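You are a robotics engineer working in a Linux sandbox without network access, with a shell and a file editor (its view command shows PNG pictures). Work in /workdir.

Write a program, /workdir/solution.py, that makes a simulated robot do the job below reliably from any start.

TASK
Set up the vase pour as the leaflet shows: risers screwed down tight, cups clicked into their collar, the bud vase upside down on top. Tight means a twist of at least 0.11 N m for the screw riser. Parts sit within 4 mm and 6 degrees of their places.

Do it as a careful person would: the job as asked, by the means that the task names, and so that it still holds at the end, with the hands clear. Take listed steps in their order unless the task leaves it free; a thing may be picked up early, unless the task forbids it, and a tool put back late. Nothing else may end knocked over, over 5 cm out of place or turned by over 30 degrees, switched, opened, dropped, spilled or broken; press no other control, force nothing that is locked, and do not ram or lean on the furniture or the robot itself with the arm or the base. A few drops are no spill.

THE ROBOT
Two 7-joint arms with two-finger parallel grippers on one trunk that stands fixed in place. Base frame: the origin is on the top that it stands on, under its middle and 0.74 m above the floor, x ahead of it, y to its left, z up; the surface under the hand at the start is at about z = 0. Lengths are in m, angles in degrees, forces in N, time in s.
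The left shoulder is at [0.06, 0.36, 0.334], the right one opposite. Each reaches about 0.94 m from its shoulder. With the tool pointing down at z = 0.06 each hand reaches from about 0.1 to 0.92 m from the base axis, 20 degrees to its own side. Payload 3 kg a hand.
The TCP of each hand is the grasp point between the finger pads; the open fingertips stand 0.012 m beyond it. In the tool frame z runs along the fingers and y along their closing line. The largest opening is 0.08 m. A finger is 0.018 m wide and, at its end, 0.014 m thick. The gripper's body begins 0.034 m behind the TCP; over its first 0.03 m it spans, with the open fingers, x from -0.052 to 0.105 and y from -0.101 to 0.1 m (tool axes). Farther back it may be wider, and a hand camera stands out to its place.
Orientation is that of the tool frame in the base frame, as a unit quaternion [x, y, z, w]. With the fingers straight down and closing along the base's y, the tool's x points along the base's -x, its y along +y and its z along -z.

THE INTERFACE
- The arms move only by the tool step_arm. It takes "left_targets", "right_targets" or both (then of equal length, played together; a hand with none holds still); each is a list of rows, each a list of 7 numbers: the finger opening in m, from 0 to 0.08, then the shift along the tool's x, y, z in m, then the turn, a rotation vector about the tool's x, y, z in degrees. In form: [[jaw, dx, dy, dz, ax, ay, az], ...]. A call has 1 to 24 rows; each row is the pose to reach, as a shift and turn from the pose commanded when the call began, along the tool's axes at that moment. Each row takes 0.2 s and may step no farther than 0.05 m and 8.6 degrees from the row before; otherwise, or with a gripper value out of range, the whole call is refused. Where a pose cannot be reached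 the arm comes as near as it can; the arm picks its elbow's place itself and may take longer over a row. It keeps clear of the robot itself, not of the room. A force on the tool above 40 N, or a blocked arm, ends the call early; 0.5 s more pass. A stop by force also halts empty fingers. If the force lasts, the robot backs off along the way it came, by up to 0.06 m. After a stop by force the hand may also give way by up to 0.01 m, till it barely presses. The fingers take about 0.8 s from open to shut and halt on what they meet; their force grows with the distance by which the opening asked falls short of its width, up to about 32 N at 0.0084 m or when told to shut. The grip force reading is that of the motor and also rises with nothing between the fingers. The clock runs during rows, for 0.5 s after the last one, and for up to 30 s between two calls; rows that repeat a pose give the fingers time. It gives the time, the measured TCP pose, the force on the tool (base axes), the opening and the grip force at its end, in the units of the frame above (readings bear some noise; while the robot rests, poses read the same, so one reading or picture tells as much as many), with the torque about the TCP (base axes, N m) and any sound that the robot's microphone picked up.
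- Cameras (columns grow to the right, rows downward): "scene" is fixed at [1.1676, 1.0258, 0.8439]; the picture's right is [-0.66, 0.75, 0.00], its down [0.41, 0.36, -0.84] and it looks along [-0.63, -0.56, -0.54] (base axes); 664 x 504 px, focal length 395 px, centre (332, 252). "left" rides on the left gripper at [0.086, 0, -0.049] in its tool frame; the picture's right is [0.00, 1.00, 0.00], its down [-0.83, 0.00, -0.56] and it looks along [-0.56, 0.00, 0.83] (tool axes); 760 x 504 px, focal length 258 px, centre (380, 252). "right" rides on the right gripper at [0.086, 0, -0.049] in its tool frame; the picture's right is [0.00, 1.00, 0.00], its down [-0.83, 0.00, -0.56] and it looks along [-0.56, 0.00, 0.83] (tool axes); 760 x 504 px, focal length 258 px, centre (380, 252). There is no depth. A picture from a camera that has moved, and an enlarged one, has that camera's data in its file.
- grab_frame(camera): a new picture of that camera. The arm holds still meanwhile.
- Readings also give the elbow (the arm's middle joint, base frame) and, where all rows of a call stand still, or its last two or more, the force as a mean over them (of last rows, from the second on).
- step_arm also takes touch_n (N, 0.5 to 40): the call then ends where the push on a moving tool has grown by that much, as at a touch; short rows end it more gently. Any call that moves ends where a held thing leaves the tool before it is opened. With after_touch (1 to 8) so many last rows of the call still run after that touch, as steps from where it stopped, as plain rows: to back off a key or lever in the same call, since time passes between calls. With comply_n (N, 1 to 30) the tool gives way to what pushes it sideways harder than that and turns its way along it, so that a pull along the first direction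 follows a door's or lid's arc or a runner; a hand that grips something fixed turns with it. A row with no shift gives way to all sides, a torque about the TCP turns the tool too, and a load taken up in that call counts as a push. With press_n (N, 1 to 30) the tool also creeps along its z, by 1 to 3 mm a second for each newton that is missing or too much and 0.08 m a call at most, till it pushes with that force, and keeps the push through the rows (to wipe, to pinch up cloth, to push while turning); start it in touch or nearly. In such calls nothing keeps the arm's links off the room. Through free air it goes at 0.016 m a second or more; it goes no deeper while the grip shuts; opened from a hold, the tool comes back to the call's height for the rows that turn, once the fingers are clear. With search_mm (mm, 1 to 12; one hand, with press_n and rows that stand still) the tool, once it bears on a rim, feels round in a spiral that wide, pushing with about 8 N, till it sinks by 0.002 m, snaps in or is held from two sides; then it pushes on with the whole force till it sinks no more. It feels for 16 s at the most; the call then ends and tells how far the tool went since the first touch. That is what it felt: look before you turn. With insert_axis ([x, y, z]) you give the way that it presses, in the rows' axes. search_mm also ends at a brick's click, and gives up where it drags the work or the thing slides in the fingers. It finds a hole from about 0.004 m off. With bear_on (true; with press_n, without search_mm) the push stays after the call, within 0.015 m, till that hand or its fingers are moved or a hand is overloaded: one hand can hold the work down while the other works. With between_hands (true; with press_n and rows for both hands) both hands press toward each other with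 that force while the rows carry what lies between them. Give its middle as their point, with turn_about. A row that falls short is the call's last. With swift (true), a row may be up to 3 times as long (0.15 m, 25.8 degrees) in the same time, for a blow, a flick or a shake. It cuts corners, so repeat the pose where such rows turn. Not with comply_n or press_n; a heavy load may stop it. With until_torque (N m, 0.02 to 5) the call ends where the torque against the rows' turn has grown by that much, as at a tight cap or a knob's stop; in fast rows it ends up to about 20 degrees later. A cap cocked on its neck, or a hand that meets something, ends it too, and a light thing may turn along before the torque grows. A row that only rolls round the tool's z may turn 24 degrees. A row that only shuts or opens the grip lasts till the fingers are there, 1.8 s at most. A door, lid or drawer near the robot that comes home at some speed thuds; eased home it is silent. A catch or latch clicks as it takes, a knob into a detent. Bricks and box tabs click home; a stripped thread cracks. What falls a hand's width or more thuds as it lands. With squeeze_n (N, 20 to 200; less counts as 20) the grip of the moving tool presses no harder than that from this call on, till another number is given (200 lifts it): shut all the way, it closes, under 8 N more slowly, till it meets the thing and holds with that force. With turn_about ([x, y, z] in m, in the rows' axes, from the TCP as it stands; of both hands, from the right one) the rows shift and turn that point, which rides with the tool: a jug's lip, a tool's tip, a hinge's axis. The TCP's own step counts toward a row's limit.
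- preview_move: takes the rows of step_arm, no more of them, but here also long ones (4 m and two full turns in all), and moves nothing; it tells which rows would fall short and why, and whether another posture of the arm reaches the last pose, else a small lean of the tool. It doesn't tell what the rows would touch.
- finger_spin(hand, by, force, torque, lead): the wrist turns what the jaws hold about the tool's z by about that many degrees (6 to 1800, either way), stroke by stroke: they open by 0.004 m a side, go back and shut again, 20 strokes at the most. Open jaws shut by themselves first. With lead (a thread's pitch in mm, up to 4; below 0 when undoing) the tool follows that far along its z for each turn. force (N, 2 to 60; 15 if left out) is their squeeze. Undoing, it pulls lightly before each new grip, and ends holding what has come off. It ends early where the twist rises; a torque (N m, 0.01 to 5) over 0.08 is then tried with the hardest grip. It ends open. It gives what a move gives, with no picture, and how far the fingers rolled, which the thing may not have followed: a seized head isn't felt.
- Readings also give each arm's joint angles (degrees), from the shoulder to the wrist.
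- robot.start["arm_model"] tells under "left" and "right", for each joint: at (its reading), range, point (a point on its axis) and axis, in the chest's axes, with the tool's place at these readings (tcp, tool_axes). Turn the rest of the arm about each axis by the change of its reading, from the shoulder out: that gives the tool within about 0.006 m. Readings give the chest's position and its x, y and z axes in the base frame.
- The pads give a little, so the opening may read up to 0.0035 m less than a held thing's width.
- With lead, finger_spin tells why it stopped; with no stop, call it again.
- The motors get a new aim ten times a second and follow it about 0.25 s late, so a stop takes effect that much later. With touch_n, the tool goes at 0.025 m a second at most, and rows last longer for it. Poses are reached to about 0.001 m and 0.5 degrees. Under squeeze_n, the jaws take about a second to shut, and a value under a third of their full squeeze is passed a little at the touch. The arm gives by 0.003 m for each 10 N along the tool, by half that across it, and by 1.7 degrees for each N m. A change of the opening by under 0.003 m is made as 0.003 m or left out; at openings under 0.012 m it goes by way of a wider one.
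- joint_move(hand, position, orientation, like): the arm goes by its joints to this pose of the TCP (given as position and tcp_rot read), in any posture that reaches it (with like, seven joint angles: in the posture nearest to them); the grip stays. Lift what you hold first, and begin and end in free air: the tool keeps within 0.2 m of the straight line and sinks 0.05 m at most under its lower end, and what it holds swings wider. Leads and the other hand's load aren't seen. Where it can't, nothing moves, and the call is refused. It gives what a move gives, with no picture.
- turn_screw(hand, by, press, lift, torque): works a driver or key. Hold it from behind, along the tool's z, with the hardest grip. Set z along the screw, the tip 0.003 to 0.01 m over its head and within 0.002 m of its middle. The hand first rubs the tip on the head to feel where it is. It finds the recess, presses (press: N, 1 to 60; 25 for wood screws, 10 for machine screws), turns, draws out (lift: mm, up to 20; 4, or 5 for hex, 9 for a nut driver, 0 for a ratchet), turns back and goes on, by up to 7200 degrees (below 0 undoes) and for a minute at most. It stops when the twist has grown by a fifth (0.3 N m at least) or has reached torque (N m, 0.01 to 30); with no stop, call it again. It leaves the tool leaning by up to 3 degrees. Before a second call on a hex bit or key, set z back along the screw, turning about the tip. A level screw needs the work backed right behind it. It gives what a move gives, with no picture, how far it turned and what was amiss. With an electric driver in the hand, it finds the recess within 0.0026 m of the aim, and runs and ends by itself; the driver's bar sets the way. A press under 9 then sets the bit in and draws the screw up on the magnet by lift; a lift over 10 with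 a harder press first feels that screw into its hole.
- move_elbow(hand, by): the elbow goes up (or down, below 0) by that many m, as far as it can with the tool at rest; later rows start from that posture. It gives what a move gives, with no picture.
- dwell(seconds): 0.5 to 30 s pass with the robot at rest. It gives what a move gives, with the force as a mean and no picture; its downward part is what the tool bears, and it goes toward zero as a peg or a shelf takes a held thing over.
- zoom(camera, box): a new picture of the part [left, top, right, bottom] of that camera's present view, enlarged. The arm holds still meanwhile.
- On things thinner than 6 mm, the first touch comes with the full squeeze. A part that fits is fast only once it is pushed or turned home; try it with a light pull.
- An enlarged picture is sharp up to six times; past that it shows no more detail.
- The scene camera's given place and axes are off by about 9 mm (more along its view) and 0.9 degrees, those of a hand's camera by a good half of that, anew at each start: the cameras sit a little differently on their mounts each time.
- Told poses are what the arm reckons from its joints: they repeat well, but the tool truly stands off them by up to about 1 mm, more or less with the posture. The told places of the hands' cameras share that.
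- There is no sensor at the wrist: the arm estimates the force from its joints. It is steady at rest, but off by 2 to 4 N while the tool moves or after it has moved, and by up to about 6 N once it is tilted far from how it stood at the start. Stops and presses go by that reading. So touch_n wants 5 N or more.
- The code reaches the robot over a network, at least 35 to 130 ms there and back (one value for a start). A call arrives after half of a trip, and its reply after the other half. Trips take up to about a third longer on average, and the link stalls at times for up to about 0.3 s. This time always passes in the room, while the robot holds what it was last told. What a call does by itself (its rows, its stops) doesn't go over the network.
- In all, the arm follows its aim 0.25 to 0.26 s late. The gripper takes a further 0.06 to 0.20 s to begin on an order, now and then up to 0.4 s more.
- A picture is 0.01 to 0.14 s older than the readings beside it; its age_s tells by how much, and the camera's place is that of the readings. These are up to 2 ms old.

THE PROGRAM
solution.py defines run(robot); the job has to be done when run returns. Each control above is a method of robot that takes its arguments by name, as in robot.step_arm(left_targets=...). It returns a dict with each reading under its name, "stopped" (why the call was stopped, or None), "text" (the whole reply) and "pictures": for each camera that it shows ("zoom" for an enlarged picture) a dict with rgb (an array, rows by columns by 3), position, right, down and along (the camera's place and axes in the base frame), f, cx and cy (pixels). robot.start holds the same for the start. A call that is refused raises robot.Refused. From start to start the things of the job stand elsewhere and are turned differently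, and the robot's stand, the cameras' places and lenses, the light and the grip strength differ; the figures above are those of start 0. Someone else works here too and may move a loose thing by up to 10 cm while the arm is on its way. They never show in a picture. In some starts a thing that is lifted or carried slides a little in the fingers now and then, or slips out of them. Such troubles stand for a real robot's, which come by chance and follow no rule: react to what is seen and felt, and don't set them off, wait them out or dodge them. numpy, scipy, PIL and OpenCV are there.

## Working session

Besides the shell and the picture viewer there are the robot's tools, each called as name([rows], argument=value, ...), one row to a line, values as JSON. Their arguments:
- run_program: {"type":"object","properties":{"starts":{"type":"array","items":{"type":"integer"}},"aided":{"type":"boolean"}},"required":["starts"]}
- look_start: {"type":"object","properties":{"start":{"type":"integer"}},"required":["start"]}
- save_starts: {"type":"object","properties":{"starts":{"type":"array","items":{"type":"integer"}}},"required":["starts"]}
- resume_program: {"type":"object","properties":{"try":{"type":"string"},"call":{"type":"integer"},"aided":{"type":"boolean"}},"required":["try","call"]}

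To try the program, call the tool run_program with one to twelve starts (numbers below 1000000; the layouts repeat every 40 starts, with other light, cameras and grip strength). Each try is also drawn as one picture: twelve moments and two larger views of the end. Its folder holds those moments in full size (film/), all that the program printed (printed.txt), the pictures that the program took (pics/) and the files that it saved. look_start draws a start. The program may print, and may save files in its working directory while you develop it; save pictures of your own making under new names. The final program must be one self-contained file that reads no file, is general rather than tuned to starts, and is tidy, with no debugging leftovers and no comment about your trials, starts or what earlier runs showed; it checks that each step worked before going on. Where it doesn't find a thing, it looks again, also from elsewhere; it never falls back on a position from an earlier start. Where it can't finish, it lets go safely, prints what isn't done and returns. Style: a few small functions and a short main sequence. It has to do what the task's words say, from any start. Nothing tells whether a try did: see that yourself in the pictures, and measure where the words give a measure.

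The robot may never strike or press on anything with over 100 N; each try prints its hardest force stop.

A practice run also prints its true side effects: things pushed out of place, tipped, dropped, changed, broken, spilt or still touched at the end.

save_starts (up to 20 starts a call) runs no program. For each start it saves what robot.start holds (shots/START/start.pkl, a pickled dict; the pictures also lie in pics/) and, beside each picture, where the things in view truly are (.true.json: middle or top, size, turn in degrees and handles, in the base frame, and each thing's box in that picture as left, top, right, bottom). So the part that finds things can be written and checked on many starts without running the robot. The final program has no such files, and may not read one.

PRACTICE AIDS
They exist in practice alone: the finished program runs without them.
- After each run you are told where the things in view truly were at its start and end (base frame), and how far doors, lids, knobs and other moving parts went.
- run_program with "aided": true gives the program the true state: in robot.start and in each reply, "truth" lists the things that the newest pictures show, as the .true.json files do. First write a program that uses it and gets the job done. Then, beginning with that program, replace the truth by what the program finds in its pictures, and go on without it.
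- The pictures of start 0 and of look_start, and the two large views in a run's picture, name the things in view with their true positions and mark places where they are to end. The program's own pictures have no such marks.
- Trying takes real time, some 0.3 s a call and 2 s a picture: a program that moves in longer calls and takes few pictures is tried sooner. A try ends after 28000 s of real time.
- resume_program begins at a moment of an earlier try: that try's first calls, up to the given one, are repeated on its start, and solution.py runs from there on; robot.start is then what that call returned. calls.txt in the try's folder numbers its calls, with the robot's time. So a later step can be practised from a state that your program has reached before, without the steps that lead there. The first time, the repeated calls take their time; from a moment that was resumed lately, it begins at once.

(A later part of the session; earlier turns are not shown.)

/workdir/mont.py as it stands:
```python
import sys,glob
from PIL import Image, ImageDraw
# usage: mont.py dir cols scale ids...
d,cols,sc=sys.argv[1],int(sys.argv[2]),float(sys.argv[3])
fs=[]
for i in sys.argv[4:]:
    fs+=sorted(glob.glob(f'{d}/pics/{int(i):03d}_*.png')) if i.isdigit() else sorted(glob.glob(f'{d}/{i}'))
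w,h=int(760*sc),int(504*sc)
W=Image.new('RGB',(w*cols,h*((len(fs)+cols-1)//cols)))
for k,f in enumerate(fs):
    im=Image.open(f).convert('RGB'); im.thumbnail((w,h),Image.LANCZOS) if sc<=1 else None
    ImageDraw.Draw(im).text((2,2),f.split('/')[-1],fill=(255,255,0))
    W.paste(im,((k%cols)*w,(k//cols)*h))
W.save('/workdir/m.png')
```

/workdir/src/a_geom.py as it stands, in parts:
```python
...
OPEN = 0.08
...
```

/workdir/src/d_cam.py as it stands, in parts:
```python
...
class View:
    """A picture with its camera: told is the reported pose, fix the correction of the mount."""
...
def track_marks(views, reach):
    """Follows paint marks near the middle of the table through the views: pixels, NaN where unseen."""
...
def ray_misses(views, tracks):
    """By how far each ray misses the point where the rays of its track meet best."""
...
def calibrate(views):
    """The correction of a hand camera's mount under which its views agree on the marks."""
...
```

run_program(starts=[0,1,2,3,4,5,6,7,8,9,10,11], aided=true)

```text
start 0: the program ran to its end; ended at 43 s after 39 calls; force stops 0; side effects: none; picture: runs/012_start0/film.png
truly, at the start (base frame, m): drip pan middle [0.529, 0.01, 0.014], turned -153.0 degrees; white canvas middle [0.583, 0.303, 0.045], turned 88.0 degrees; pocket level middle [0.6, -0.212, 0.023], turned -173.0 degrees; wide cup middle [0.395, 0.333, 0.047], turned -55.0 degrees; bud vase middle [0.377, 0.509, 0.027], turned -168.0 degrees; screw riser middle [0.679, -0.376, 0.026], turned -74.0 degrees; screw riser middle [0.662, -0.277, 0.026], turned 133.0 degrees; screw riser middle [0.571, -0.392, 0.026], turned 23.0 degrees; screw riser middle [0.591, -0.274, 0.026], turned 149.0 degrees; cup collar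 middle [0.472, -0.364, 0.022], turned 97.0 degrees; slim cup middle [0.511, -0.241, 0.026], turned 176.0 degrees; parts board middle [0.54, -0.295, 0.005], turned 97.0 degrees; parts board middle [0.533, 0.305, 0.025], turned 88.0 degrees; paint-stained t-shirt middle [0.29, -0.535, 0.054], its own corners (two of the hem, then the upper outer ends) [[0.269, -0.629, 0.002], [0.273, -0.592, 0.001], [0.368, -0.634, 0.021], [0.306, -0.63, 0.002]], the middle of its top edge [0.289, -0.486, 0.099], 12% lying open
truly, at the end (base frame, m): drip pan middle [0.529, 0.01, 0.014], turned -153.0 degrees; white canvas middle [0.583, 0.303, 0.045], turned 88.0 degrees; pocket level middle [0.6, -0.212, 0.023], turned -173.0 degrees; wide cup middle [0.395, 0.333, 0.047], turned -55.0 degrees; bud vase middle [0.377, 0.509, 0.027], turned -168.0 degrees; screw riser middle [0.679, -0.376, 0.026], turned -74.0 degrees; screw riser middle [0.662, -0.277, 0.026], turned 133.0 degrees; screw riser middle [0.571, -0.392, 0.026], turned 23.0 degrees; screw riser middle [0.591, -0.274, 0.026], turned 149.0 degrees; cup collar middle [0.472, -0.364, 0.022], turned 97.0 degrees; slim cup middle [0.511, -0.241, 0.026], turned 176.0 degrees; paint-stained t-shirt middle [0.29, -0.535, 0.054], its own corners (two of the hem, then the upper outer ends) [[0.269, -0.629, 0.002], [0.273, -0.592, 0.001], [0.368, -0.634, 0.021], [0.306, -0.63, 0.002]], the middle of its top edge [0.289, -0.486, 0.099], 12% lying open; parts board middle [0.533, 0.305, 0.025], turned 88.0 degrees; parts board middle [0.54, -0.295, 0.005], turned 97.0 degrees

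start 1: the program ran to its end; ended at 43 s after 39 calls; force stops 0; side effects: none; picture: runs/012_start1/film.png
truly, at the start (base frame, m): drip pan middle [0.457, 0.027, 0.014], turned -167.0 degrees; white canvas middle [0.497, 0.344, 0.045], turned 88.0 degrees; pocket level middle [0.532, -0.183, 0.023], turned -169.0 degrees; wide cup middle [0.356, 0.268, 0.047], turned -174.0 degrees; bud vase middle [0.334, 0.379, 0.061], turned 11.0 degrees; screw riser middle [0.592, -0.302, 0.026], turned 114.0 degrees; screw riser middle [0.585, -0.244, 0.032], turned 101.0 degrees; screw riser middle [0.526, -0.332, 0.032], turned 101.0 degrees; screw riser middle [0.418, -0.185, 0.026], turned 2.0 degrees; cup collar middle [0.454, -0.391, 0.021], turned -75.0 degrees; slim cup middle [0.438, -0.266, 0.026], turned 77.0 degrees; parts board middle [0.478, -0.27, 0.005], turned 101.0 degrees; parts board middle [0.447, 0.346, 0.025], turned 88.0 degrees; leaflet middle [0.163, -0.047, 0.133], turned 88.0 degrees; paint-stained t-shirt middle [0.24, -0.535, 0.054], its own corners (two of the hem, then the upper outer ends) [[0.219, -0.629, 0.002], [0.223, -0.592, 0.001], [0.318, -0.634, 0.021], [0.256, -0.63, 0.002]], the middle of its top edge [0.239, -0.486, 0.099], 12% lying open
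truly, at the end (base frame, m): drip pan middle [0.457, 0.027, 0.014], turned -167.0 degrees; white canvas middle [0.497, 0.344, 0.045], turned 88.0 degrees; pocket level middle [0.532, -0.183, 0.023], turned -169.0 degrees; wide cup middle [0.356, 0.268, 0.047], turned -174.0 degrees; bud vase middle [0.334, 0.379, 0.061], turned 11.0 degrees; screw riser middle [0.592, -0.302, 0.026], turned 114.0 degrees; screw riser middle [0.585, -0.244, 0.032], turned 101.0 degrees; screw riser middle [0.526, -0.332, 0.032], turned 101.0 degrees; screw riser middle [0.418, -0.185, 0.026], turned 2.0 degrees; cup collar middle [0.454, -0.391, 0.021], turned -75.0 degrees; slim cup middle [0.438, -0.266, 0.026], turned 77.0 degrees; parts board middle [0.447, 0.346, 0.025], turned 88.0 degrees; paint-stained t-shirt middle [0.24, -0.535, 0.054], its own corners (two of the hem, then the upper outer ends) [[0.219, -0.629, 0.002], [0.223, -0.592, 0.001], [0.318, -0.634, 0.021], [0.256, -0.63, 0.002]], the middle of its top edge [0.239, -0.486, 0.099], 12% lying open; parts board middle [0.478, -0.27, 0.005], turned 101.0 degrees

start 2: the program ran to its end; ended at 42 s after 39 calls; force stops 0; side effects: none; picture: runs/012_start2/film.png
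truly, at the start (base frame, m): drip pan middle [0.572, 0.057, 0.014], turned 4.0 degrees; white canvas middle [0.634, 0.35, 0.045], turned 89.0 degrees; pocket level middle [0.626, -0.174, 0.023], turned 77.0 degrees; wide cup middle [0.485, 0.415, 0.047], turned -171.0 degrees; bud vase middle [0.369, 0.304, 0.052], turned -143.0 degrees; screw riser middle [0.694, -0.245, 0.026], turned -149.0 degrees; screw riser middle [0.699, -0.173, 0.026], turned -135.0 degrees; screw riser middle [0.636, -0.279, 0.032], turned 95.0 degrees; screw riser middle [0.524, -0.317, 0.026], turned 95.0 degrees; cup collar middle [0.535, -0.243, 0.022], turned 6.0 degrees; slim cup middle [0.511, -0.18, 0.067], turned 95.0 degrees; parts board middle [0.584, 0.351, 0.025], turned 89.0 degrees; parts board middle [0.595, -0.213, 0.005], turned 95.0 degrees; paint-stained t-shirt middle [0.34, -0.485, 0.054], its own corners (two of the hem, then the upper outer ends) [[0.319, -0.579, 0.002], [0.323, -0.542, 0.001], [0.418, -0.583, 0.021], [0.356, -0.58, 0.002]], the middle of its top edge [0.339, -0.436, 0.099], 12% lying open; leaflet middle [0.258, 0.022, 0.133], turned 101.0 degrees
truly, at the end (base frame, m): drip pan middle [0.572, 0.057, 0.014], turned 4.0 degrees; white canvas middle [0.634, 0.35, 0.045], turned 89.0 degrees; pocket level middle [0.626, -0.174, 0.023], turned 77.0 degrees; wide cup middle [0.485, 0.415, 0.047], turned -171.0 degrees; bud vase middle [0.369, 0.304, 0.052], turned -143.0 degrees; screw riser middle [0.694, -0.245, 0.026], turned -149.0 degrees; screw riser middle [0.699, -0.173, 0.026], turned -135.0 degrees; screw riser middle [0.636, -0.279, 0.032], turned 95.0 degrees; screw riser middle [0.524, -0.317, 0.026], turned 95.0 degrees; cup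 collar middle [0.535, -0.243, 0.022], turned 6.0 degrees; slim cup middle [0.511, -0.18, 0.067], turned 95.0 degrees; paint-stained t-shirt middle [0.34, -0.485, 0.054], its own corners (two of the hem, then the upper outer ends) [[0.319, -0.579, 0.002], [0.323, -0.542, 0.001], [0.418, -0.583, 0.021], [0.356, -0.58, 0.002]], the middle of its top edge [0.339, -0.436, 0.099], 12% lying open; parts board middle [0.584, 0.351, 0.025], turned 89.0 degrees; leaflet middle [0.258, 0.022, 0.133], turned 101.0 degrees

start 3: the program ran to its end; ended at 45 s after 39 calls; force stops 0; side effects: none; picture: runs/012_start3/film.png
truly, at the start (base frame, m): drip pan middle [0.56, 0.06, 0.014], turned 90.0 degrees; white canvas middle [0.625, 0.354, 0.045], turned 89.0 degrees; pocket level middle [0.703, -0.217, 0.023], turned 128.0 degrees; wide cup middle [0.458, 0.293, 0.047], turned 174.0 degrees; bud vase middle [0.332, 0.343, 0.028], turned -166.0 degrees; screw riser middle [0.648, -0.109, 0.021], turned 173.0 degrees; screw riser middle [0.562, -0.228, 0.026], turned 45.0 degrees; screw riser middle [0.624, -0.244, 0.026], turned -103.0 degrees; screw riser middle [0.7, -0.315, 0.026], turned 8.0 degrees; cup collar middle [0.534, -0.309, 0.022], turned 96.0 degrees; slim cup middle [0.55, -0.143, 0.026], turned 47.0 degrees; parts board middle [0.575, 0.355, 0.025], turned 89.0 degrees; parts board middle [0.601, -0.241, 0.005], turned 96.0 degrees; leaflet middle [0.267, -0.043, 0.133], turned 80.0 degrees; paint-stained t-shirt middle [0.34, -0.485, 0.054], its own corners (two of the hem, then the upper outer ends) [[0.319, -0.579, 0.002], [0.323, -0.542, 0.001], [0.418, -0.583, 0.021], [0.356, -0.58, 0.002]], the middle of its top edge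 [0.339, -0.436, 0.099], 12% lying open
truly, at the end (base frame, m): drip pan middle [0.56, 0.06, 0.014], turned 90.0 degrees; white canvas middle [0.625, 0.354, 0.045], turned 89.0 degrees; pocket level middle [0.703, -0.217, 0.023], turned 128.0 degrees; wide cup middle [0.458, 0.293, 0.047], turned 174.0 degrees; bud vase middle [0.332, 0.343, 0.028], turned -166.0 degrees; screw riser middle [0.648, -0.109, 0.021], turned 173.0 degrees; screw riser middle [0.562, -0.228, 0.026], turned 45.0 degrees; screw riser middle [0.624, -0.244, 0.026], turned -103.0 degrees; screw riser middle [0.7, -0.315, 0.026], turned 8.0 degrees; cup collar middle [0.534, -0.309, 0.022], turned 96.0 degrees; slim cup middle [0.55, -0.143, 0.026], turned 47.0 degrees; paint-stained t-shirt middle [0.34, -0.485, 0.054], its own corners (two of the hem, then the upper outer ends) [[0.319, -0.579, 0.002], [0.323, -0.542, 0.001], [0.418, -0.583, 0.021], [0.356, -0.58, 0.002]], the middle of its top edge [0.339, -0.436, 0.099], 12% lying open; parts board middle [0.575, 0.355, 0.025], turned 89.0 degrees; parts board middle [0.601, -0.241, 0.005], turned 96.0 degrees

start 4: the program ran to its end; ended at 43 s after 39 calls; force stops 0; side effects: none; picture: runs/012_start4/film.png
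truly, at the start (base frame, m): drip pan middle [0.546, 0.072, 0.014], turned 94.0 degrees; white canvas middle [0.639, 0.385, 0.045], turned 93.0 degrees; pocket level middle [0.694, -0.209, 0.023], turned 18.0 degrees; wide cup middle [0.377, 0.446, 0.038], turned 143.0 degrees; bud vase middle [0.455, 0.306, 0.061], turned -67.0 degrees; screw riser middle [0.695, -0.283, 0.026], turned 120.0 degrees; screw riser middle [0.634, -0.303, 0.026], turned 149.0 degrees; screw riser middle [0.56, -0.235, 0.026], turned 163.0 degrees; screw riser middle [0.598, -0.089, 0.017], turned -72.0 degrees; cup collar middle [0.671, -0.13, 0.022], turned 17.0 degrees; slim cup middle [0.539, -0.164, 0.026], turned -123.0 degrees; parts board middle [0.583, -0.241, 0.005], turned 106.0 degrees; parts board middle [0.589, 0.383, 0.025], turned 93.0 degrees; paint-stained t-shirt middle [0.34, -0.485, 0.054], its own corners (two of the hem, then the upper outer ends) [[0.319, -0.579, 0.002], [0.323, -0.542, 0.001], [0.418, -0.584, 0.021], [0.356, -0.58, 0.002]], the middle of its top edge [0.339, -0.436, 0.099], 12% lying open; leaflet middle [0.237, 0.014, 0.133], turned 95.0 degrees
truly, at the end (base frame, m): drip pan middle [0.546, 0.072, 0.014], turned 94.0 degrees; white canvas middle [0.639, 0.385, 0.045], turned 93.0 degrees; pocket level middle [0.694, -0.209, 0.023], turned 18.0 degrees; wide cup middle [0.377, 0.446, 0.038], turned 143.0 degrees; bud vase middle [0.455, 0.306, 0.061], turned -67.0 degrees; screw riser middle [0.695, -0.283, 0.026], turned 120.0 degrees; screw riser middle [0.634, -0.303, 0.026], turned 149.0 degrees; screw riser middle [0.56, -0.235, 0.026], turned 163.0 degrees; screw riser middle [0.598, -0.089, 0.017], turned -72.0 degrees; cup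 collar middle [0.671, -0.13, 0.022], turned 17.0 degrees; slim cup middle [0.539, -0.164, 0.026], turned -123.0 degrees; paint-stained t-shirt middle [0.34, -0.485, 0.054], its own corners (two of the hem, then the upper outer ends) [[0.319, -0.579, 0.002], [0.323, -0.542, 0.001], [0.418, -0.584, 0.021], [0.356, -0.58, 0.002]], the middle of its top edge [0.339, -0.436, 0.099], 12% lying open; parts board middle [0.589, 0.383, 0.025], turned 93.0 degrees; parts board middle [0.583, -0.241, 0.005], turned 106.0 degrees; leaflet middle [0.237, 0.014, 0.133], turned 95.0 degrees

start 5: the program ran to its end; ended at 45 s after 39 calls; force stops 0; side effects: none; picture: runs/012_start5/film.png
truly, at the start (base frame, m): drip pan middle [0.547, -0.01, 0.014], turned -15.0 degrees; white canvas middle [0.585, 0.31, 0.045], turned 91.0 degrees; pocket level middle [0.6, -0.205, 0.023], turned -180.0 degrees; wide cup middle [0.329, 0.37, 0.038], turned -90.0 degrees; bud vase middle [0.439, 0.352, 0.061], turned 91.0 degrees; screw riser middle [0.689, -0.372, 0.023], turned -97.0 degrees; screw riser middle [0.671, -0.275, 0.026], turned 86.0 degrees; screw riser middle [0.633, -0.328, 0.026], turned -87.0 degrees; screw riser middle [0.593, -0.481, 0.017], turned 72.0 degrees; cup collar middle [0.49, -0.343, 0.022], turned -53.0 degrees; slim cup middle [0.499, -0.237, 0.026], turned -24.0 degrees; parts board middle [0.53, -0.28, 0.005], turned 90.0 degrees; parts board middle [0.535, 0.309, 0.025], turned 91.0 degrees; paint-stained t-shirt middle [0.29, -0.535, 0.054], its own corners (two of the hem, then the upper outer ends) [[0.269, -0.629, 0.002], [0.273, -0.592, 0.001], [0.368, -0.633, 0.021], [0.306, -0.63, 0.002]], the middle of its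 top edge [0.289, -0.486, 0.099], 12% lying open; leaflet middle [0.207, -0.09, 0.133], turned 85.0 degrees
truly, at the end (base frame, m): drip pan middle [0.547, -0.01, 0.014], turned -15.0 degrees; white canvas middle [0.585, 0.31, 0.045], turned 91.0 degrees; pocket level middle [0.6, -0.205, 0.023], turned -180.0 degrees; wide cup middle [0.329, 0.37, 0.038], turned -90.0 degrees; bud vase middle [0.439, 0.352, 0.061], turned 91.0 degrees; screw riser middle [0.689, -0.372, 0.023], turned -97.0 degrees; screw riser middle [0.671, -0.275, 0.026], turned 86.0 degrees; screw riser middle [0.633, -0.328, 0.026], turned -87.0 degrees; screw riser middle [0.593, -0.481, 0.017], turned 72.0 degrees; cup collar middle [0.49, -0.343, 0.022], turned -53.0 degrees; slim cup middle [0.499, -0.237, 0.026], turned -24.0 degrees; parts board middle [0.535, 0.309, 0.025], turned 91.0 degrees; paint-stained t-shirt middle [0.29, -0.535, 0.054], its own corners (two of the hem, then the upper outer ends) [[0.269, -0.629, 0.002], [0.273, -0.592, 0.001], [0.368, -0.633, 0.021], [0.306, -0.63, 0.002]], the middle of its top edge [0.289, -0.486, 0.099], 12% lying open; parts board middle [0.53, -0.28, 0.005], turned 90.0 degrees

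start 6: the program ran to its end; ended at 45 s after 39 calls; force stops 0; side effects: none; picture: runs/012_start6/film.png
truly, at the start (base frame, m): drip pan middle [0.571, -0.049, 0.014], turned -6.0 degrees; white canvas middle [0.646, 0.263, 0.045], turned 100.0 degrees; pocket level middle [0.557, -0.222, 0.023], turned -23.0 degrees; wide cup middle [0.483, 0.173, 0.047], turned 154.0 degrees; bud vase middle [0.363, 0.297, 0.028], turned 100.0 degrees; screw riser middle [0.658, -0.394, 0.026], turned 165.0 degrees; screw riser middle [0.697, -0.255, 0.026], turned -147.0 degrees; screw riser middle [0.626, -0.308, 0.026], turned -175.0 degrees; screw riser middle [0.698, -0.336, 0.026], turned 131.0 degrees; cup collar middle [0.566, -0.417, 0.022], turned -4.0 degrees; slim cup middle [0.55, -0.277, 0.026], turned 49.0 degrees; parts board middle [0.596, 0.254, 0.025], turned 100.0 degrees; parts board middle [0.588, -0.333, 0.005], turned 75.0 degrees; paint-stained t-shirt middle [0.34, -0.585, 0.054], its own corners (two of the hem, then the upper outer ends) [[0.319, -0.679, 0.002], [0.323, -0.642, 0.001], [0.418, -0.683, 0.021], [0.356, -0.68, 0.002]], the middle of its top edge [0.339, -0.536, 0.099], 12% lying open; leaflet middle [0.242, -0.034, 0.133], turned 109.0 degrees
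truly, at the end (base frame, m): drip pan middle [0.571, -0.049, 0.014], turned -6.0 degrees; white canvas middle [0.646, 0.263, 0.045], turned 100.0 degrees; pocket level middle [0.557, -0.222, 0.023], turned -23.0 degrees; wide cup middle [0.483, 0.173, 0.047], turned 154.0 degrees; bud vase middle [0.363, 0.297, 0.028], turned 100.0 degrees; screw riser middle [0.658, -0.394, 0.026], turned 165.0 degrees; screw riser middle [0.697, -0.255, 0.026], turned -147.0 degrees; screw riser middle [0.626, -0.308, 0.026], turned -175.0 degrees; screw riser middle [0.698, -0.336, 0.026], turned 131.0 degrees; cup collar middle [0.566, -0.417, 0.022], turned -4.0 degrees; slim cup middle [0.55, -0.277, 0.026], turned 49.0 degrees; paint-stained t-shirt middle [0.34, -0.585, 0.054], its own corners (two of the hem, then the upper outer ends) [[0.319, -0.679, 0.002], [0.323, -0.642, 0.001], [0.418, -0.683, 0.021], [0.356, -0.68, 0.002]], the middle of its top edge [0.339, -0.536, 0.099], 12% lying open; parts board middle [0.596, 0.254, 0.025], turned 100.0 degrees; parts board middle [0.588, -0.333, 0.005], turned 75.0 degrees

start 7: the program ran to its end; ended at 44 s after 39 calls; force stops 0; side effects: none; picture: runs/012_start7/film.png
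truly, at the start (base frame, m): drip pan middle [0.592, 0.062, 0.014], turned -24.0 degrees; white canvas middle [0.633, 0.35, 0.045], turned 91.0 degrees; pocket level middle [0.679, -0.212, 0.023], turned -50.0 degrees; wide cup middle [0.382, 0.379, 0.038], turned -105.0 degrees; bud vase middle [0.493, 0.301, 0.061], turned 6.0 degrees; screw riser middle [0.734, -0.357, 0.017], turned 77.0 degrees; screw riser middle [0.54, -0.134, 0.026], turned -163.0 degrees; screw riser middle [0.612, -0.284, 0.026], turned -150.0 degrees; screw riser middle [0.693, -0.29, 0.026], turned -170.0 degrees; cup collar middle [0.502, -0.295, 0.022], turned -33.0 degrees; slim cup middle [0.559, -0.221, 0.026], turned -122.0 degrees; parts board middle [0.556, -0.23, 0.005], turned 86.0 degrees; paint-stained t-shirt middle [0.34, -0.485, 0.054], its own corners (two of the hem, then the upper outer ends) [[0.319, -0.579, 0.002], [0.323, -0.542, 0.001], [0.418, -0.583, 0.021], [0.356, -0.58, 0.002]], the middle of its top edge [0.339, -0.436, 0.099], 12% lying open; parts board middle [0.583, 0.35, 0.025], turned 91.0 degrees; leaflet middle [0.278, 0.089, 0.133], turned 90.0 degrees
truly, at the end (base frame, m): drip pan middle [0.592, 0.062, 0.014], turned -24.0 degrees; white canvas middle [0.633, 0.35, 0.045], turned 91.0 degrees; pocket level middle [0.679, -0.212, 0.023], turned -50.0 degrees; wide cup middle [0.382, 0.379, 0.038], turned -105.0 degrees; bud vase middle [0.493, 0.301, 0.061], turned 6.0 degrees; screw riser middle [0.734, -0.357, 0.017], turned 77.0 degrees; screw riser middle [0.54, -0.134, 0.026], turned -163.0 degrees; screw riser middle [0.612, -0.284, 0.026], turned -150.0 degrees; screw riser middle [0.693, -0.29, 0.026], turned -170.0 degrees; cup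 collar middle [0.502, -0.295, 0.022], turned -33.0 degrees; slim cup middle [0.559, -0.221, 0.026], turned -122.0 degrees; paint-stained t-shirt middle [0.34, -0.485, 0.054], its own corners (two of the hem, then the upper outer ends) [[0.319, -0.579, 0.002], [0.323, -0.542, 0.001], [0.418, -0.583, 0.021], [0.356, -0.58, 0.002]], the middle of its top edge [0.339, -0.436, 0.099], 12% lying open; parts board middle [0.583, 0.35, 0.025], turned 91.0 degrees; leaflet middle [0.278, 0.089, 0.133], turned 90.0 degrees; parts board middle [0.556, -0.23, 0.005], turned 86.0 degrees

start 8: the program ran to its end; ended at 44 s after 39 calls; force stops 0; side effects: none; picture: runs/012_start8/film.png
truly, at the start (base frame, m): drip pan middle [0.571, 0.059, 0.014], turned 4.0 degrees; white canvas middle [0.648, 0.325, 0.045], turned 80.0 degrees; pocket level middle [0.665, -0.19, 0.023], turned 166.0 degrees; wide cup middle [0.488, 0.256, 0.047], turned -96.0 degrees; bud vase middle [0.372, 0.362, 0.052], turned 1.0 degrees; screw riser middle [0.717, -0.126, 0.017], turned 70.0 degrees; screw riser middle [0.749, -0.324, 0.017], turned -24.0 degrees; screw riser middle [0.552, -0.135, 0.026], turned 12.0 degrees; screw riser middle [0.572, -0.254, 0.026], turned 153.0 degrees; cup collar middle [0.497, -0.249, 0.022], turned -99.0 degrees; slim cup middle [0.548, -0.309, 0.026], turned 82.0 degrees; parts board middle [0.598, 0.334, 0.025], turned 80.0 degrees; parts board middle [0.579, -0.246, 0.005], turned 76.0 degrees; paint-stained t-shirt middle [0.34, -0.485, 0.054], its own corners (two of the hem, then the upper outer ends) [[0.319, -0.579, 0.002], [0.323, -0.542, 0.001], [0.418, -0.583, 0.021], [0.356, -0.58, 0.002]], the middle of its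 top edge [0.339, -0.436, 0.099], 12% lying open; leaflet middle [0.292, 0.103, 0.133], turned 90.0 degrees
truly, at the end (base frame, m): drip pan middle [0.571, 0.059, 0.014], turned 4.0 degrees; white canvas middle [0.648, 0.325, 0.045], turned 80.0 degrees; pocket level middle [0.665, -0.19, 0.023], turned 166.0 degrees; wide cup middle [0.488, 0.256, 0.047], turned -96.0 degrees; bud vase middle [0.372, 0.362, 0.052], turned 1.0 degrees; screw riser middle [0.717, -0.126, 0.017], turned 70.0 degrees; screw riser middle [0.749, -0.324, 0.017], turned -24.0 degrees; screw riser middle [0.552, -0.135, 0.026], turned 12.0 degrees; screw riser middle [0.572, -0.254, 0.026], turned 153.0 degrees; cup collar middle [0.497, -0.249, 0.022], turned -99.0 degrees; slim cup middle [0.548, -0.309, 0.026], turned 82.0 degrees; paint-stained t-shirt middle [0.34, -0.485, 0.054], its own corners (two of the hem, then the upper outer ends) [[0.319, -0.579, 0.002], [0.323, -0.542, 0.001], [0.418, -0.583, 0.021], [0.356, -0.58, 0.002]], the middle of its top edge [0.339, -0.436, 0.099], 12% lying open; parts board middle [0.598, 0.334, 0.025], turned 80.0 degrees; leaflet middle [0.292, 0.103, 0.133], turned 90.0 degrees; parts board middle [0.579, -0.246, 0.005], turned 76.0 degrees

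start 9: the program ran to its end; ended at 44 s after 39 calls; force stops 0; side effects: none; picture: runs/012_start9/film.png
truly, at the start (base frame, m): drip pan middle [0.596, 0.05, 0.014], turned -5.0 degrees; white canvas middle [0.635, 0.353, 0.045], turned 92.0 degrees; pocket level middle [0.698, -0.162, 0.023], turned 14.0 degrees; wide cup middle [0.464, 0.488, 0.042], turned -1.0 degrees; bud vase middle [0.478, 0.24, 0.061], turned -143.0 degrees; screw riser middle [0.679, -0.296, 0.032], turned 93.0 degrees; screw riser middle [0.64, -0.243, 0.026], turned -51.0 degrees; screw riser middle [0.621, -0.314, 0.026], turned -91.0 degrees; screw riser middle [0.622, -0.104, 0.022], turned 165.0 degrees; cup collar middle [0.51, -0.349, 0.021], turned 14.0 degrees; slim cup middle [0.516, -0.225, 0.026], turned 28.0 degrees; parts board middle [0.565, -0.232, 0.005], turned 93.0 degrees; leaflet middle [0.256, 0.11, 0.133], turned 88.0 degrees; parts board middle [0.585, 0.351, 0.025], turned 92.0 degrees; paint-stained t-shirt middle [0.34, -0.485, 0.054], its own corners (two of the hem, then the upper outer ends) [[0.319, -0.579, 0.002], [0.323, -0.542, 0.001], [0.418, -0.583, 0.021], [0.356, -0.58, 0.002]], the middle of its top edge [0.339, -0.436, 0.099], 12% lying open
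truly, at the end (base frame, m): drip pan middle [0.596, 0.05, 0.014], turned -5.0 degrees; white canvas middle [0.635, 0.353, 0.045], turned 92.0 degrees; pocket level middle [0.698, -0.162, 0.023], turned 14.0 degrees; wide cup middle [0.464, 0.488, 0.042], turned -1.0 degrees; bud vase middle [0.478, 0.24, 0.061], turned -143.0 degrees; screw riser middle [0.679, -0.296, 0.032], turned 93.0 degrees; screw riser middle [0.64, -0.243, 0.026], turned -51.0 degrees; screw riser middle [0.621, -0.314, 0.026], turned -91.0 degrees; screw riser middle [0.622, -0.104, 0.022], turned 165.0 degrees; cup collar middle [0.51, -0.349, 0.021], turned 14.0 degrees; slim cup middle [0.516, -0.225, 0.026], turned 28.0 degrees; paint-stained t-shirt middle [0.34, -0.485, 0.054], its own corners (two of the hem, then the upper outer ends) [[0.319, -0.579, 0.002], [0.323, -0.542, 0.001], [0.418, -0.583, 0.021], [0.356, -0.58, 0.002]], the middle of its top edge [0.339, -0.436, 0.099], 12% lying open; parts board middle [0.585, 0.351, 0.025], turned 92.0 degrees; leaflet middle [0.256, 0.11, 0.133], turned 88.0 degrees; parts board middle [0.565, -0.232, 0.005], turned 93.0 degrees

start 10: the program ran to its end; ended at 46 s after 39 calls; force stops 0; side effects: none; picture: runs/012_start10/film.png
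truly, at the start (base frame, m): drip pan middle [0.501, 0.023, 0.014], turned -14.0 degrees; white canvas middle [0.582, 0.31, 0.045], turned 90.0 degrees; pocket level middle [0.608, -0.214, 0.023], turned 179.0 degrees; wide cup middle [0.427, 0.226, 0.047], turned -101.0 degrees; bud vase middle [0.389, 0.351, 0.061], turned -120.0 degrees; screw riser middle [0.674, -0.343, 0.026], turned -66.0 degrees; screw riser middle [0.594, -0.289, 0.026], turned -148.0 degrees; screw riser middle [0.567, -0.375, 0.026], turned -88.0 degrees; screw riser middle [0.659, -0.398, 0.026], turned 106.0 degrees; cup collar middle [0.484, -0.342, 0.022], turned 55.0 degrees; slim cup middle [0.463, -0.175, 0.026], turned 37.0 degrees; parts board middle [0.532, 0.31, 0.025], turned 90.0 degrees; parts board middle [0.537, -0.288, 0.005], turned 89.0 degrees; paint-stained t-shirt middle [0.29, -0.535, 0.054], its own corners (two of the hem, then the upper outer ends) [[0.269, -0.629, 0.002], [0.273, -0.592, 0.001], [0.368, -0.633, 0.021], [0.306, -0.63, 0.002]], the middle of its top edge [0.289, -0.486, 0.099], 12% lying open; leaflet middle [0.186, 0.032, 0.133], turned 97.0 degrees
truly, at the end (base frame, m): drip pan middle [0.501, 0.023, 0.014], turned -14.0 degrees; white canvas middle [0.582, 0.31, 0.045], turned 90.0 degrees; pocket level middle [0.608, -0.214, 0.023], turned 179.0 degrees; wide cup middle [0.427, 0.226, 0.047], turned -101.0 degrees; bud vase middle [0.389, 0.351, 0.061], turned -120.0 degrees; screw riser middle [0.674, -0.343, 0.026], turned -66.0 degrees; screw riser middle [0.594, -0.289, 0.026], turned -148.0 degrees; screw riser middle [0.567, -0.375, 0.026], turned -88.0 degrees; screw riser middle [0.659, -0.398, 0.026], turned 106.0 degrees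; cup collar middle [0.484, -0.342, 0.022], turned 55.0 degrees; slim cup middle [0.463, -0.175, 0.026], turned 37.0 degrees; parts board middle [0.532, 0.31, 0.025], turned 90.0 degrees; paint-stained t-shirt middle [0.29, -0.535, 0.054], its own corners (two of the hem, then the upper outer ends) [[0.269, -0.629, 0.002], [0.273, -0.592, 0.001], [0.368, -0.633, 0.021], [0.306, -0.63, 0.002]], the middle of its top edge [0.289, -0.486, 0.099], 12% lying open; parts board middle [0.537, -0.288, 0.005], turned 89.0 degrees

start 11: the program ran to its end; ended at 42 s after 39 calls; force stops 0; side effects: none; picture: runs/012_start11/film.png
truly, at the start (base frame, m): drip pan middle [0.504, -0.054, 0.014], turned 89.0 degrees; white canvas middle [0.552, 0.257, 0.045], turned 89.0 degrees; pocket level middle [0.646, -0.266, 0.023], turned 158.0 degrees; wide cup middle [0.414, 0.179, 0.047], turned 76.0 degrees; bud vase middle [0.415, 0.348, 0.061], turned 3.0 degrees; screw riser middle [0.676, -0.426, 0.026], turned -138.0 degrees; screw riser middle [0.638, -0.346, 0.026], turned 47.0 degrees; screw riser middle [0.503, -0.251, 0.026], turned 75.0 degrees; screw riser middle [0.515, -0.321, 0.026], turned -129.0 degrees; cup collar middle [0.466, -0.403, 0.022], turned 94.0 degrees; slim cup middle [0.453, -0.328, 0.026], turned 50.0 degrees; parts board middle [0.537, -0.338, 0.005], turned 94.0 degrees; paint-stained t-shirt middle [0.29, -0.585, 0.054], its own corners (two of the hem, then the upper outer ends) [[0.269, -0.679, 0.002], [0.273, -0.642, 0.001], [0.368, -0.684, 0.021], [0.306, -0.68, 0.002]], the middle of its top edge [0.289, -0.536, 0.099], 12% lying open; parts board middle [0.502, 0.258, 0.025], turned 89.0 degrees
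truly, at the end (base frame, m): drip pan middle [0.504, -0.054, 0.014], turned 89.0 degrees; white canvas middle [0.552, 0.257, 0.045], turned 89.0 degrees; pocket level middle [0.646, -0.266, 0.023], turned 158.0 degrees; wide cup middle [0.414, 0.179, 0.047], turned 76.0 degrees; bud vase middle [0.415, 0.348, 0.061], turned 3.0 degrees; screw riser middle [0.676, -0.426, 0.026], turned -138.0 degrees; screw riser middle [0.638, -0.346, 0.026], turned 47.0 degrees; screw riser middle [0.503, -0.251, 0.026], turned 75.0 degrees; screw riser middle [0.515, -0.321, 0.026], turned -129.0 degrees; cup collar middle [0.466, -0.403, 0.022], turned 94.0 degrees; slim cup middle [0.453, -0.328, 0.026], turned 50.0 degrees; parts board middle [0.502, 0.258, 0.025], turned 89.0 degrees; paint-stained t-shirt middle [0.29, -0.585, 0.054], its own corners (two of the hem, then the upper outer ends) [[0.269, -0.679, 0.002], [0.273, -0.642, 0.001], [0.368, -0.684, 0.021], [0.306, -0.68, 0.002]], the middle of its top edge [0.289, -0.536, 0.099], 12% lying open; parts board middle [0.537, -0.338, 0.005], turned 94.0 degrees
```

```bash
cd /workdir && ls runs/012_start0 runs/012_start0/pics | head -70 && python3 mont.py runs/012_start0 3 0.66 'pics/*right*.png' && df -h . | tail -1
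```

```text
runs/012_start0:
calls.txt
film
film.png
pics
printed.txt
solution.py
views.pkl

runs/012_start0/pics:
000_left.json
000_left.png
000_right.json
000_right.png
000_scene.json
000_scene.png
004_right.json
004_right.png
006_right.json
006_right.png
009_right.json
009_right.png
011_right.json
011_right.png
013_right.json
013_right.png
016_right.json
016_right.png
018_right.json
018_right.png
020_right.json
020_right.png
021_zoom.json
021_zoom.png
022_zoom.json
022_zoom.png
023_zoom.json
023_zoom.png
027_left.json
027_left.png
030_left.json
030_left.png
032_left.json
032_left.png
035_left.json
035_left.png
037_left.json
037_left.png
039_left.json
039_left.png
041_left.json
041_left.png
044_left.json
044_left.png
045_zoom.json
045_zoom.png
046_zoom.json
046_zoom.png
/dev/vda        252G  2.1G   80G   3% /
```

View /workdir/m.png

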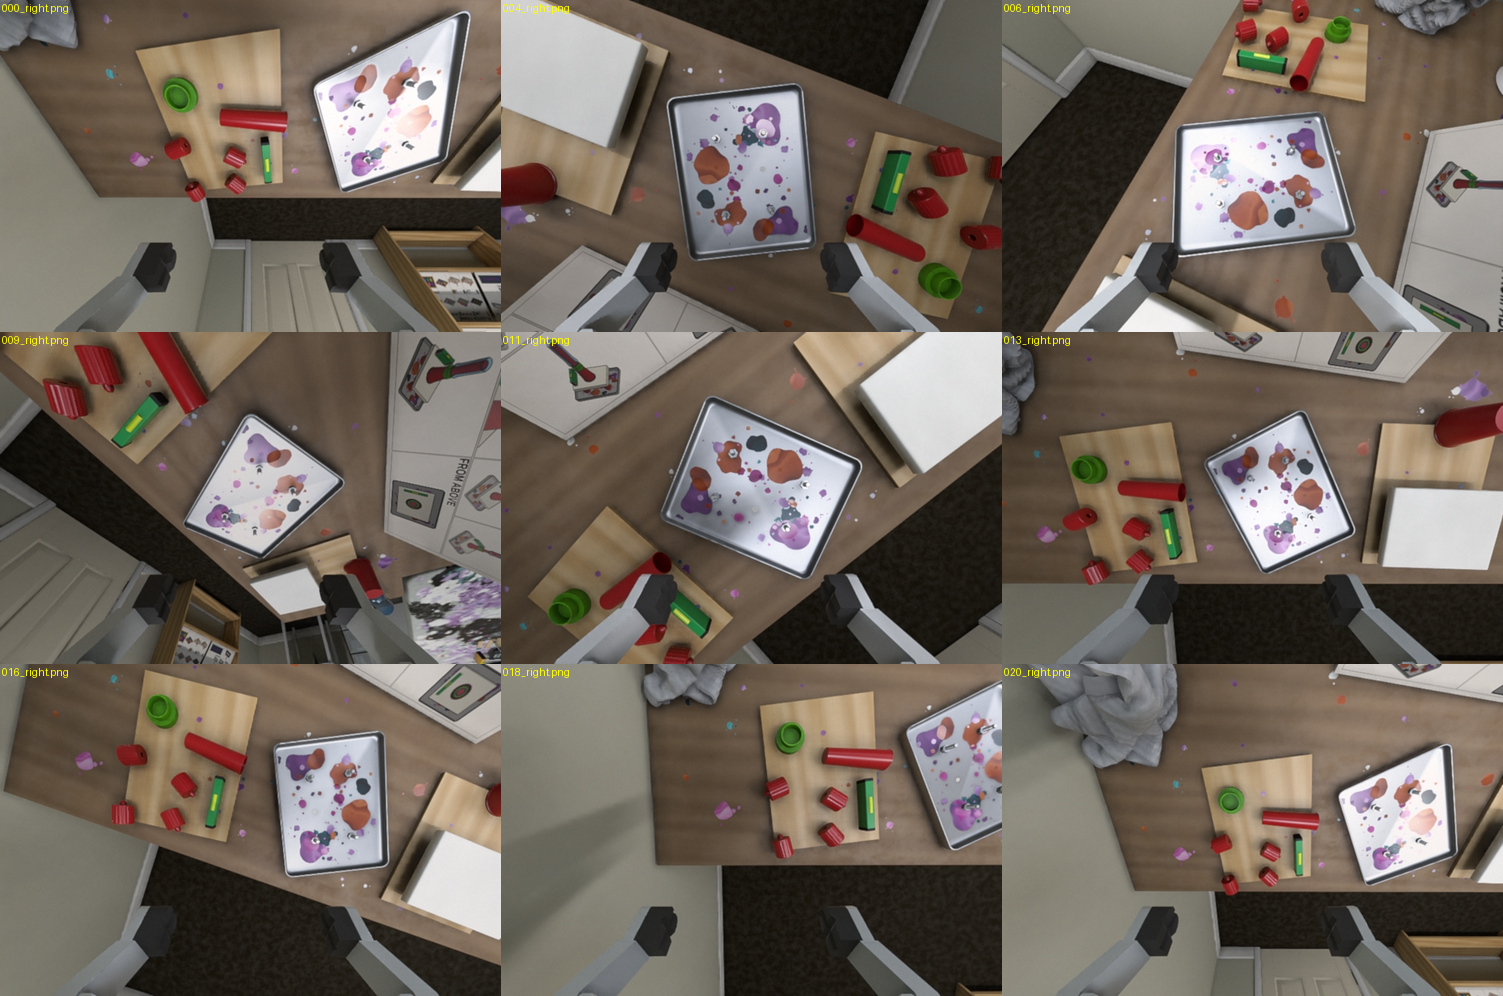

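```bash
cd /workdir && python3 mont.py runs/012_start0 3 0.66 39 41 44 45 46 21 22 23
```

```text
(no output)
```

View /workdir/m.png

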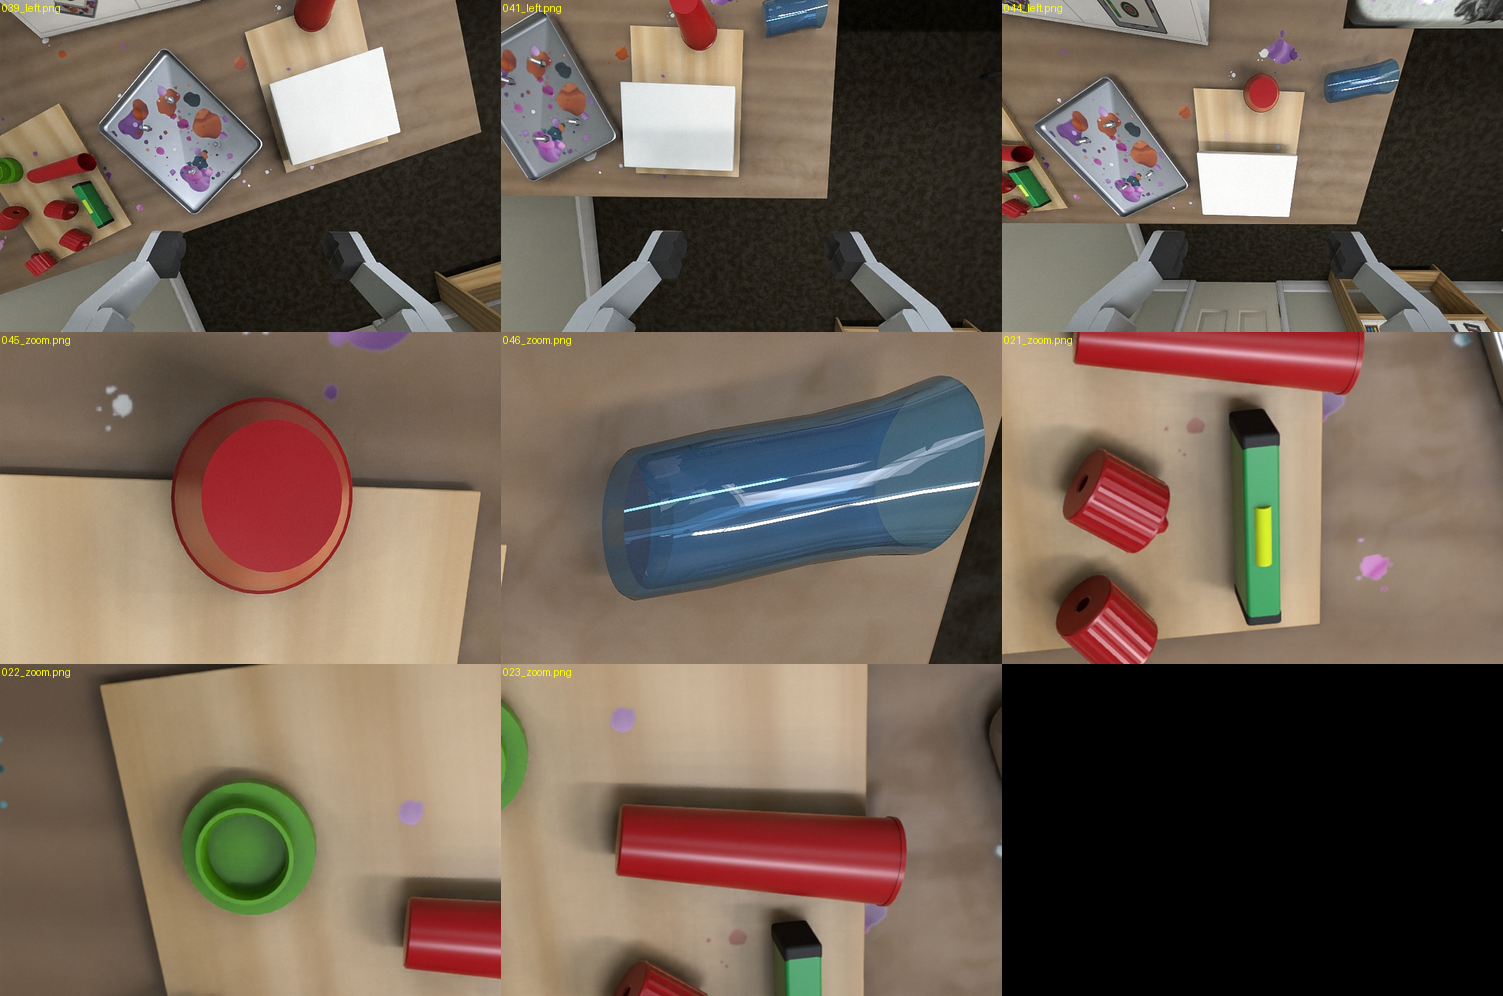

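```bash
cd /workdir && cat > dev.py <<'EOF'
import pickle,glob,time,sys,os
def load(*names):
    g=sys._getframe(1).f_globals
    for n in names:
        f=glob.glob(f'/workdir/src/{n}_*.py')[0]
        exec(compile(open(f).read(),f,'exec'),g)
def data(s):
    f=sorted(glob.glob(f'/workdir/runs/*_start{s}/views.pkl'))[-1]
    return pickle.load(open(f,'rb'))
EOF
cat > t.py <<'EOF'
from dev import *
load('a','b','c','d')
fixes={}
for s in range(12):
    out,truth,start=data(s)
    for side in('right','left'):
        V=[View.of(p,np.eye(4),OPEN) for sd,tag,p in out if sd==side and tag=='cal']
        t=time.time(); fix=calibrate(V); dt=time.time()-t
        V=[replace(v,fix=fix) for v in V]
        tr=track_marks(V,6); m,pts=ray_misses(V,tr); w=np.linalg.norm(m,axis=2); w=w[np.isfinite(tr[...,0])]
        z=pts[:,2]
        fixes[s,side]=fix
        print(s,side,'t%.1f'%dt,'n',len(tr),'miss %.2f'%(np.median(w)*1000),'fix',np.round(fix[:3,3]*1000,1),np.round(Rotation.from_matrix(fix[:3,:3]).as_rotvec(degrees=True),2),'z',np.round(np.percentile(z,[10,25,50,75])*1000,1),'f',round(V[0].f,1))
pickle.dump(fixes,open('fixes.pkl','wb'))
print(truth[0])
EOF
python3 t.py
```

```text
0 right t2.3 n 190 miss 0.24 fix [ 2.2 -8.2  2.8] [-0.06 -0.24  0.15] z [1.1 6.3 6.9 7.2] f 258.5
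0 left t2.2 n 193 miss 0.15 fix [-1.8 -4.7  0.5] [-0.54 -0.18 -0.42] z [1.  6.2 6.4 6.6] f 258.5
1 right t2.2 n 179 miss 0.15 fix [-1.8  1.  -4.5] [-0.16  0.49 -0.02] z [3.  5.9 6.1 6.3] f 258.5
1 left t2.2 n 191 miss 0.20 fix [5.2 1.3 1.3] [ 0.13 -0.5  -0.06] z [6.6 6.8 6.9 7.2] f 258.5
2 right t2.3 n 168 miss 0.15 fix [-0.2 -0.5 -2.4] [-0.32 -0.17  0.96] z [4.5 6.4 6.7 7.1] f 258.5
2 left t2.2 n 173 miss 0.19 fix [-5.8  1.8  5.5] [-0.31  0.07 -0.39] z [6.3 6.6 6.8 7.2] f 258.5
3 right t2.2 n 173 miss 0.22 fix [ 1.6 -1.4 -1.1] [ 0.02 -0.15 -0.23] z [2.3 5.8 6.3 7.3] f 258.5
3 left t2.1 n 138 miss 0.20 fix [-0.4 -2.6 -1.3] [-0.18 -0.03 -0.35] z [2.4 6.9 7.2 7.6] f 258.5
4 right t2.2 n 167 miss 0.49 fix [ 4.6 -3.6 -3.3] [0.55 0.4  0.18] z [4.  5.  5.9 7.8] f 258.5
4 left t2.2 n 166 miss 0.29 fix [-3.   2.7  6.9] [-0.33 -0.11  0.71] z [6.1 6.7 7.  7.7] f 258.5
5 right t2.2 n 209 miss 0.27 fix [-1.1 -0.7 -2.2] [ 0.17 -0.08 -0.36] z [6.1 6.8 7.  7.5] f 258.5
5 left t2.1 n 205 miss 0.18 fix [ 0.2 -3.1 -9.6] [-0.19  0.24 -0.07] z [6.1 6.5 6.8 7.2] f 258.5
6 right t2.2 n 194 miss 0.19 fix [ 7.8  5.7 -0.1] [ 0.28 -0.2  -0.25] z [1.1 5.3 5.8 6.1] f 258.5
6 left t2.2 n 197 miss 0.16 fix [-0.4  1.1 -1.8] [0.38 0.18 0.46] z [5.6 6.1 6.4 6.9] f 258.5
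7 right t2.1 n 164 miss 0.10 fix [ 7.2  3.6 -4. ] [ 0.04  0.9  -0.47] z [5.6 6.  6.2 6.5] f 258.5
7 left t2.2 n 164 miss 0.15 fix [-2.2 -3.1  0. ] [0.32 0.32 0.07] z [6.5 6.8 7.  7.4] f 258.5
8 right t2.2 n 152 miss 0.20 fix [ 6.5  1.8 -7.1] [-0.41  0.04 -0.75] z [2.5 5.9 6.3 7. ] f 258.5
8 left t2.1 n 153 miss 0.25 fix [ 2.3  1.6 -2.2] [-0.43 -0.46  0.24] z [3.9 7.1 7.3 7.8] f 258.5
9 right t2.2 n 162 miss 0.21 fix [-0.   2.5 -1.5] [-0.36 -0.02  0.19] z [1.6 6.  6.7 7.1] f 258.5
9 left t2.1 n 158 miss 0.28 fix [ 0.9  1.1 -6.7] [ 0.47 -0.35  0.02] z [5.5 6.1 6.4 6.9] f 258.5
10 right t2.2 n 207 miss 0.14 fix [-1.6 -0.4  6.4] [-0.3   0.16 -0.01] z [2.2 6.1 6.4 6.8] f 258.5
10 left t2.3 n 226 miss 0.22 fix [-1.4 -3.4  3.1] [-0.1  -0.6   0.33] z [3.2 6.4 6.7 7. ] f 258.5
11 right t2.1 n 192 miss 0.15 fix [5.7 6.9 3.1] [ 0.24 -0.17 -0.  ] z [0.9 6.5 6.7 6.9] f 258.5
11 left t2.2 n 203 miss 0.18 fix [-3.4 -4.3 -4.6] [ 0.23 -0.51 -0.68] z [2.4 6.6 6.8 7.2] f 258.5
{'name': 'drip pan', 'centre': [0.504, -0.054, 0.014], 'size': [0.27, 0.215, 0.028], 'yaw': 89.0, 'tilt': 0, 'foot_top_z': [0.0, 0.028]}
```

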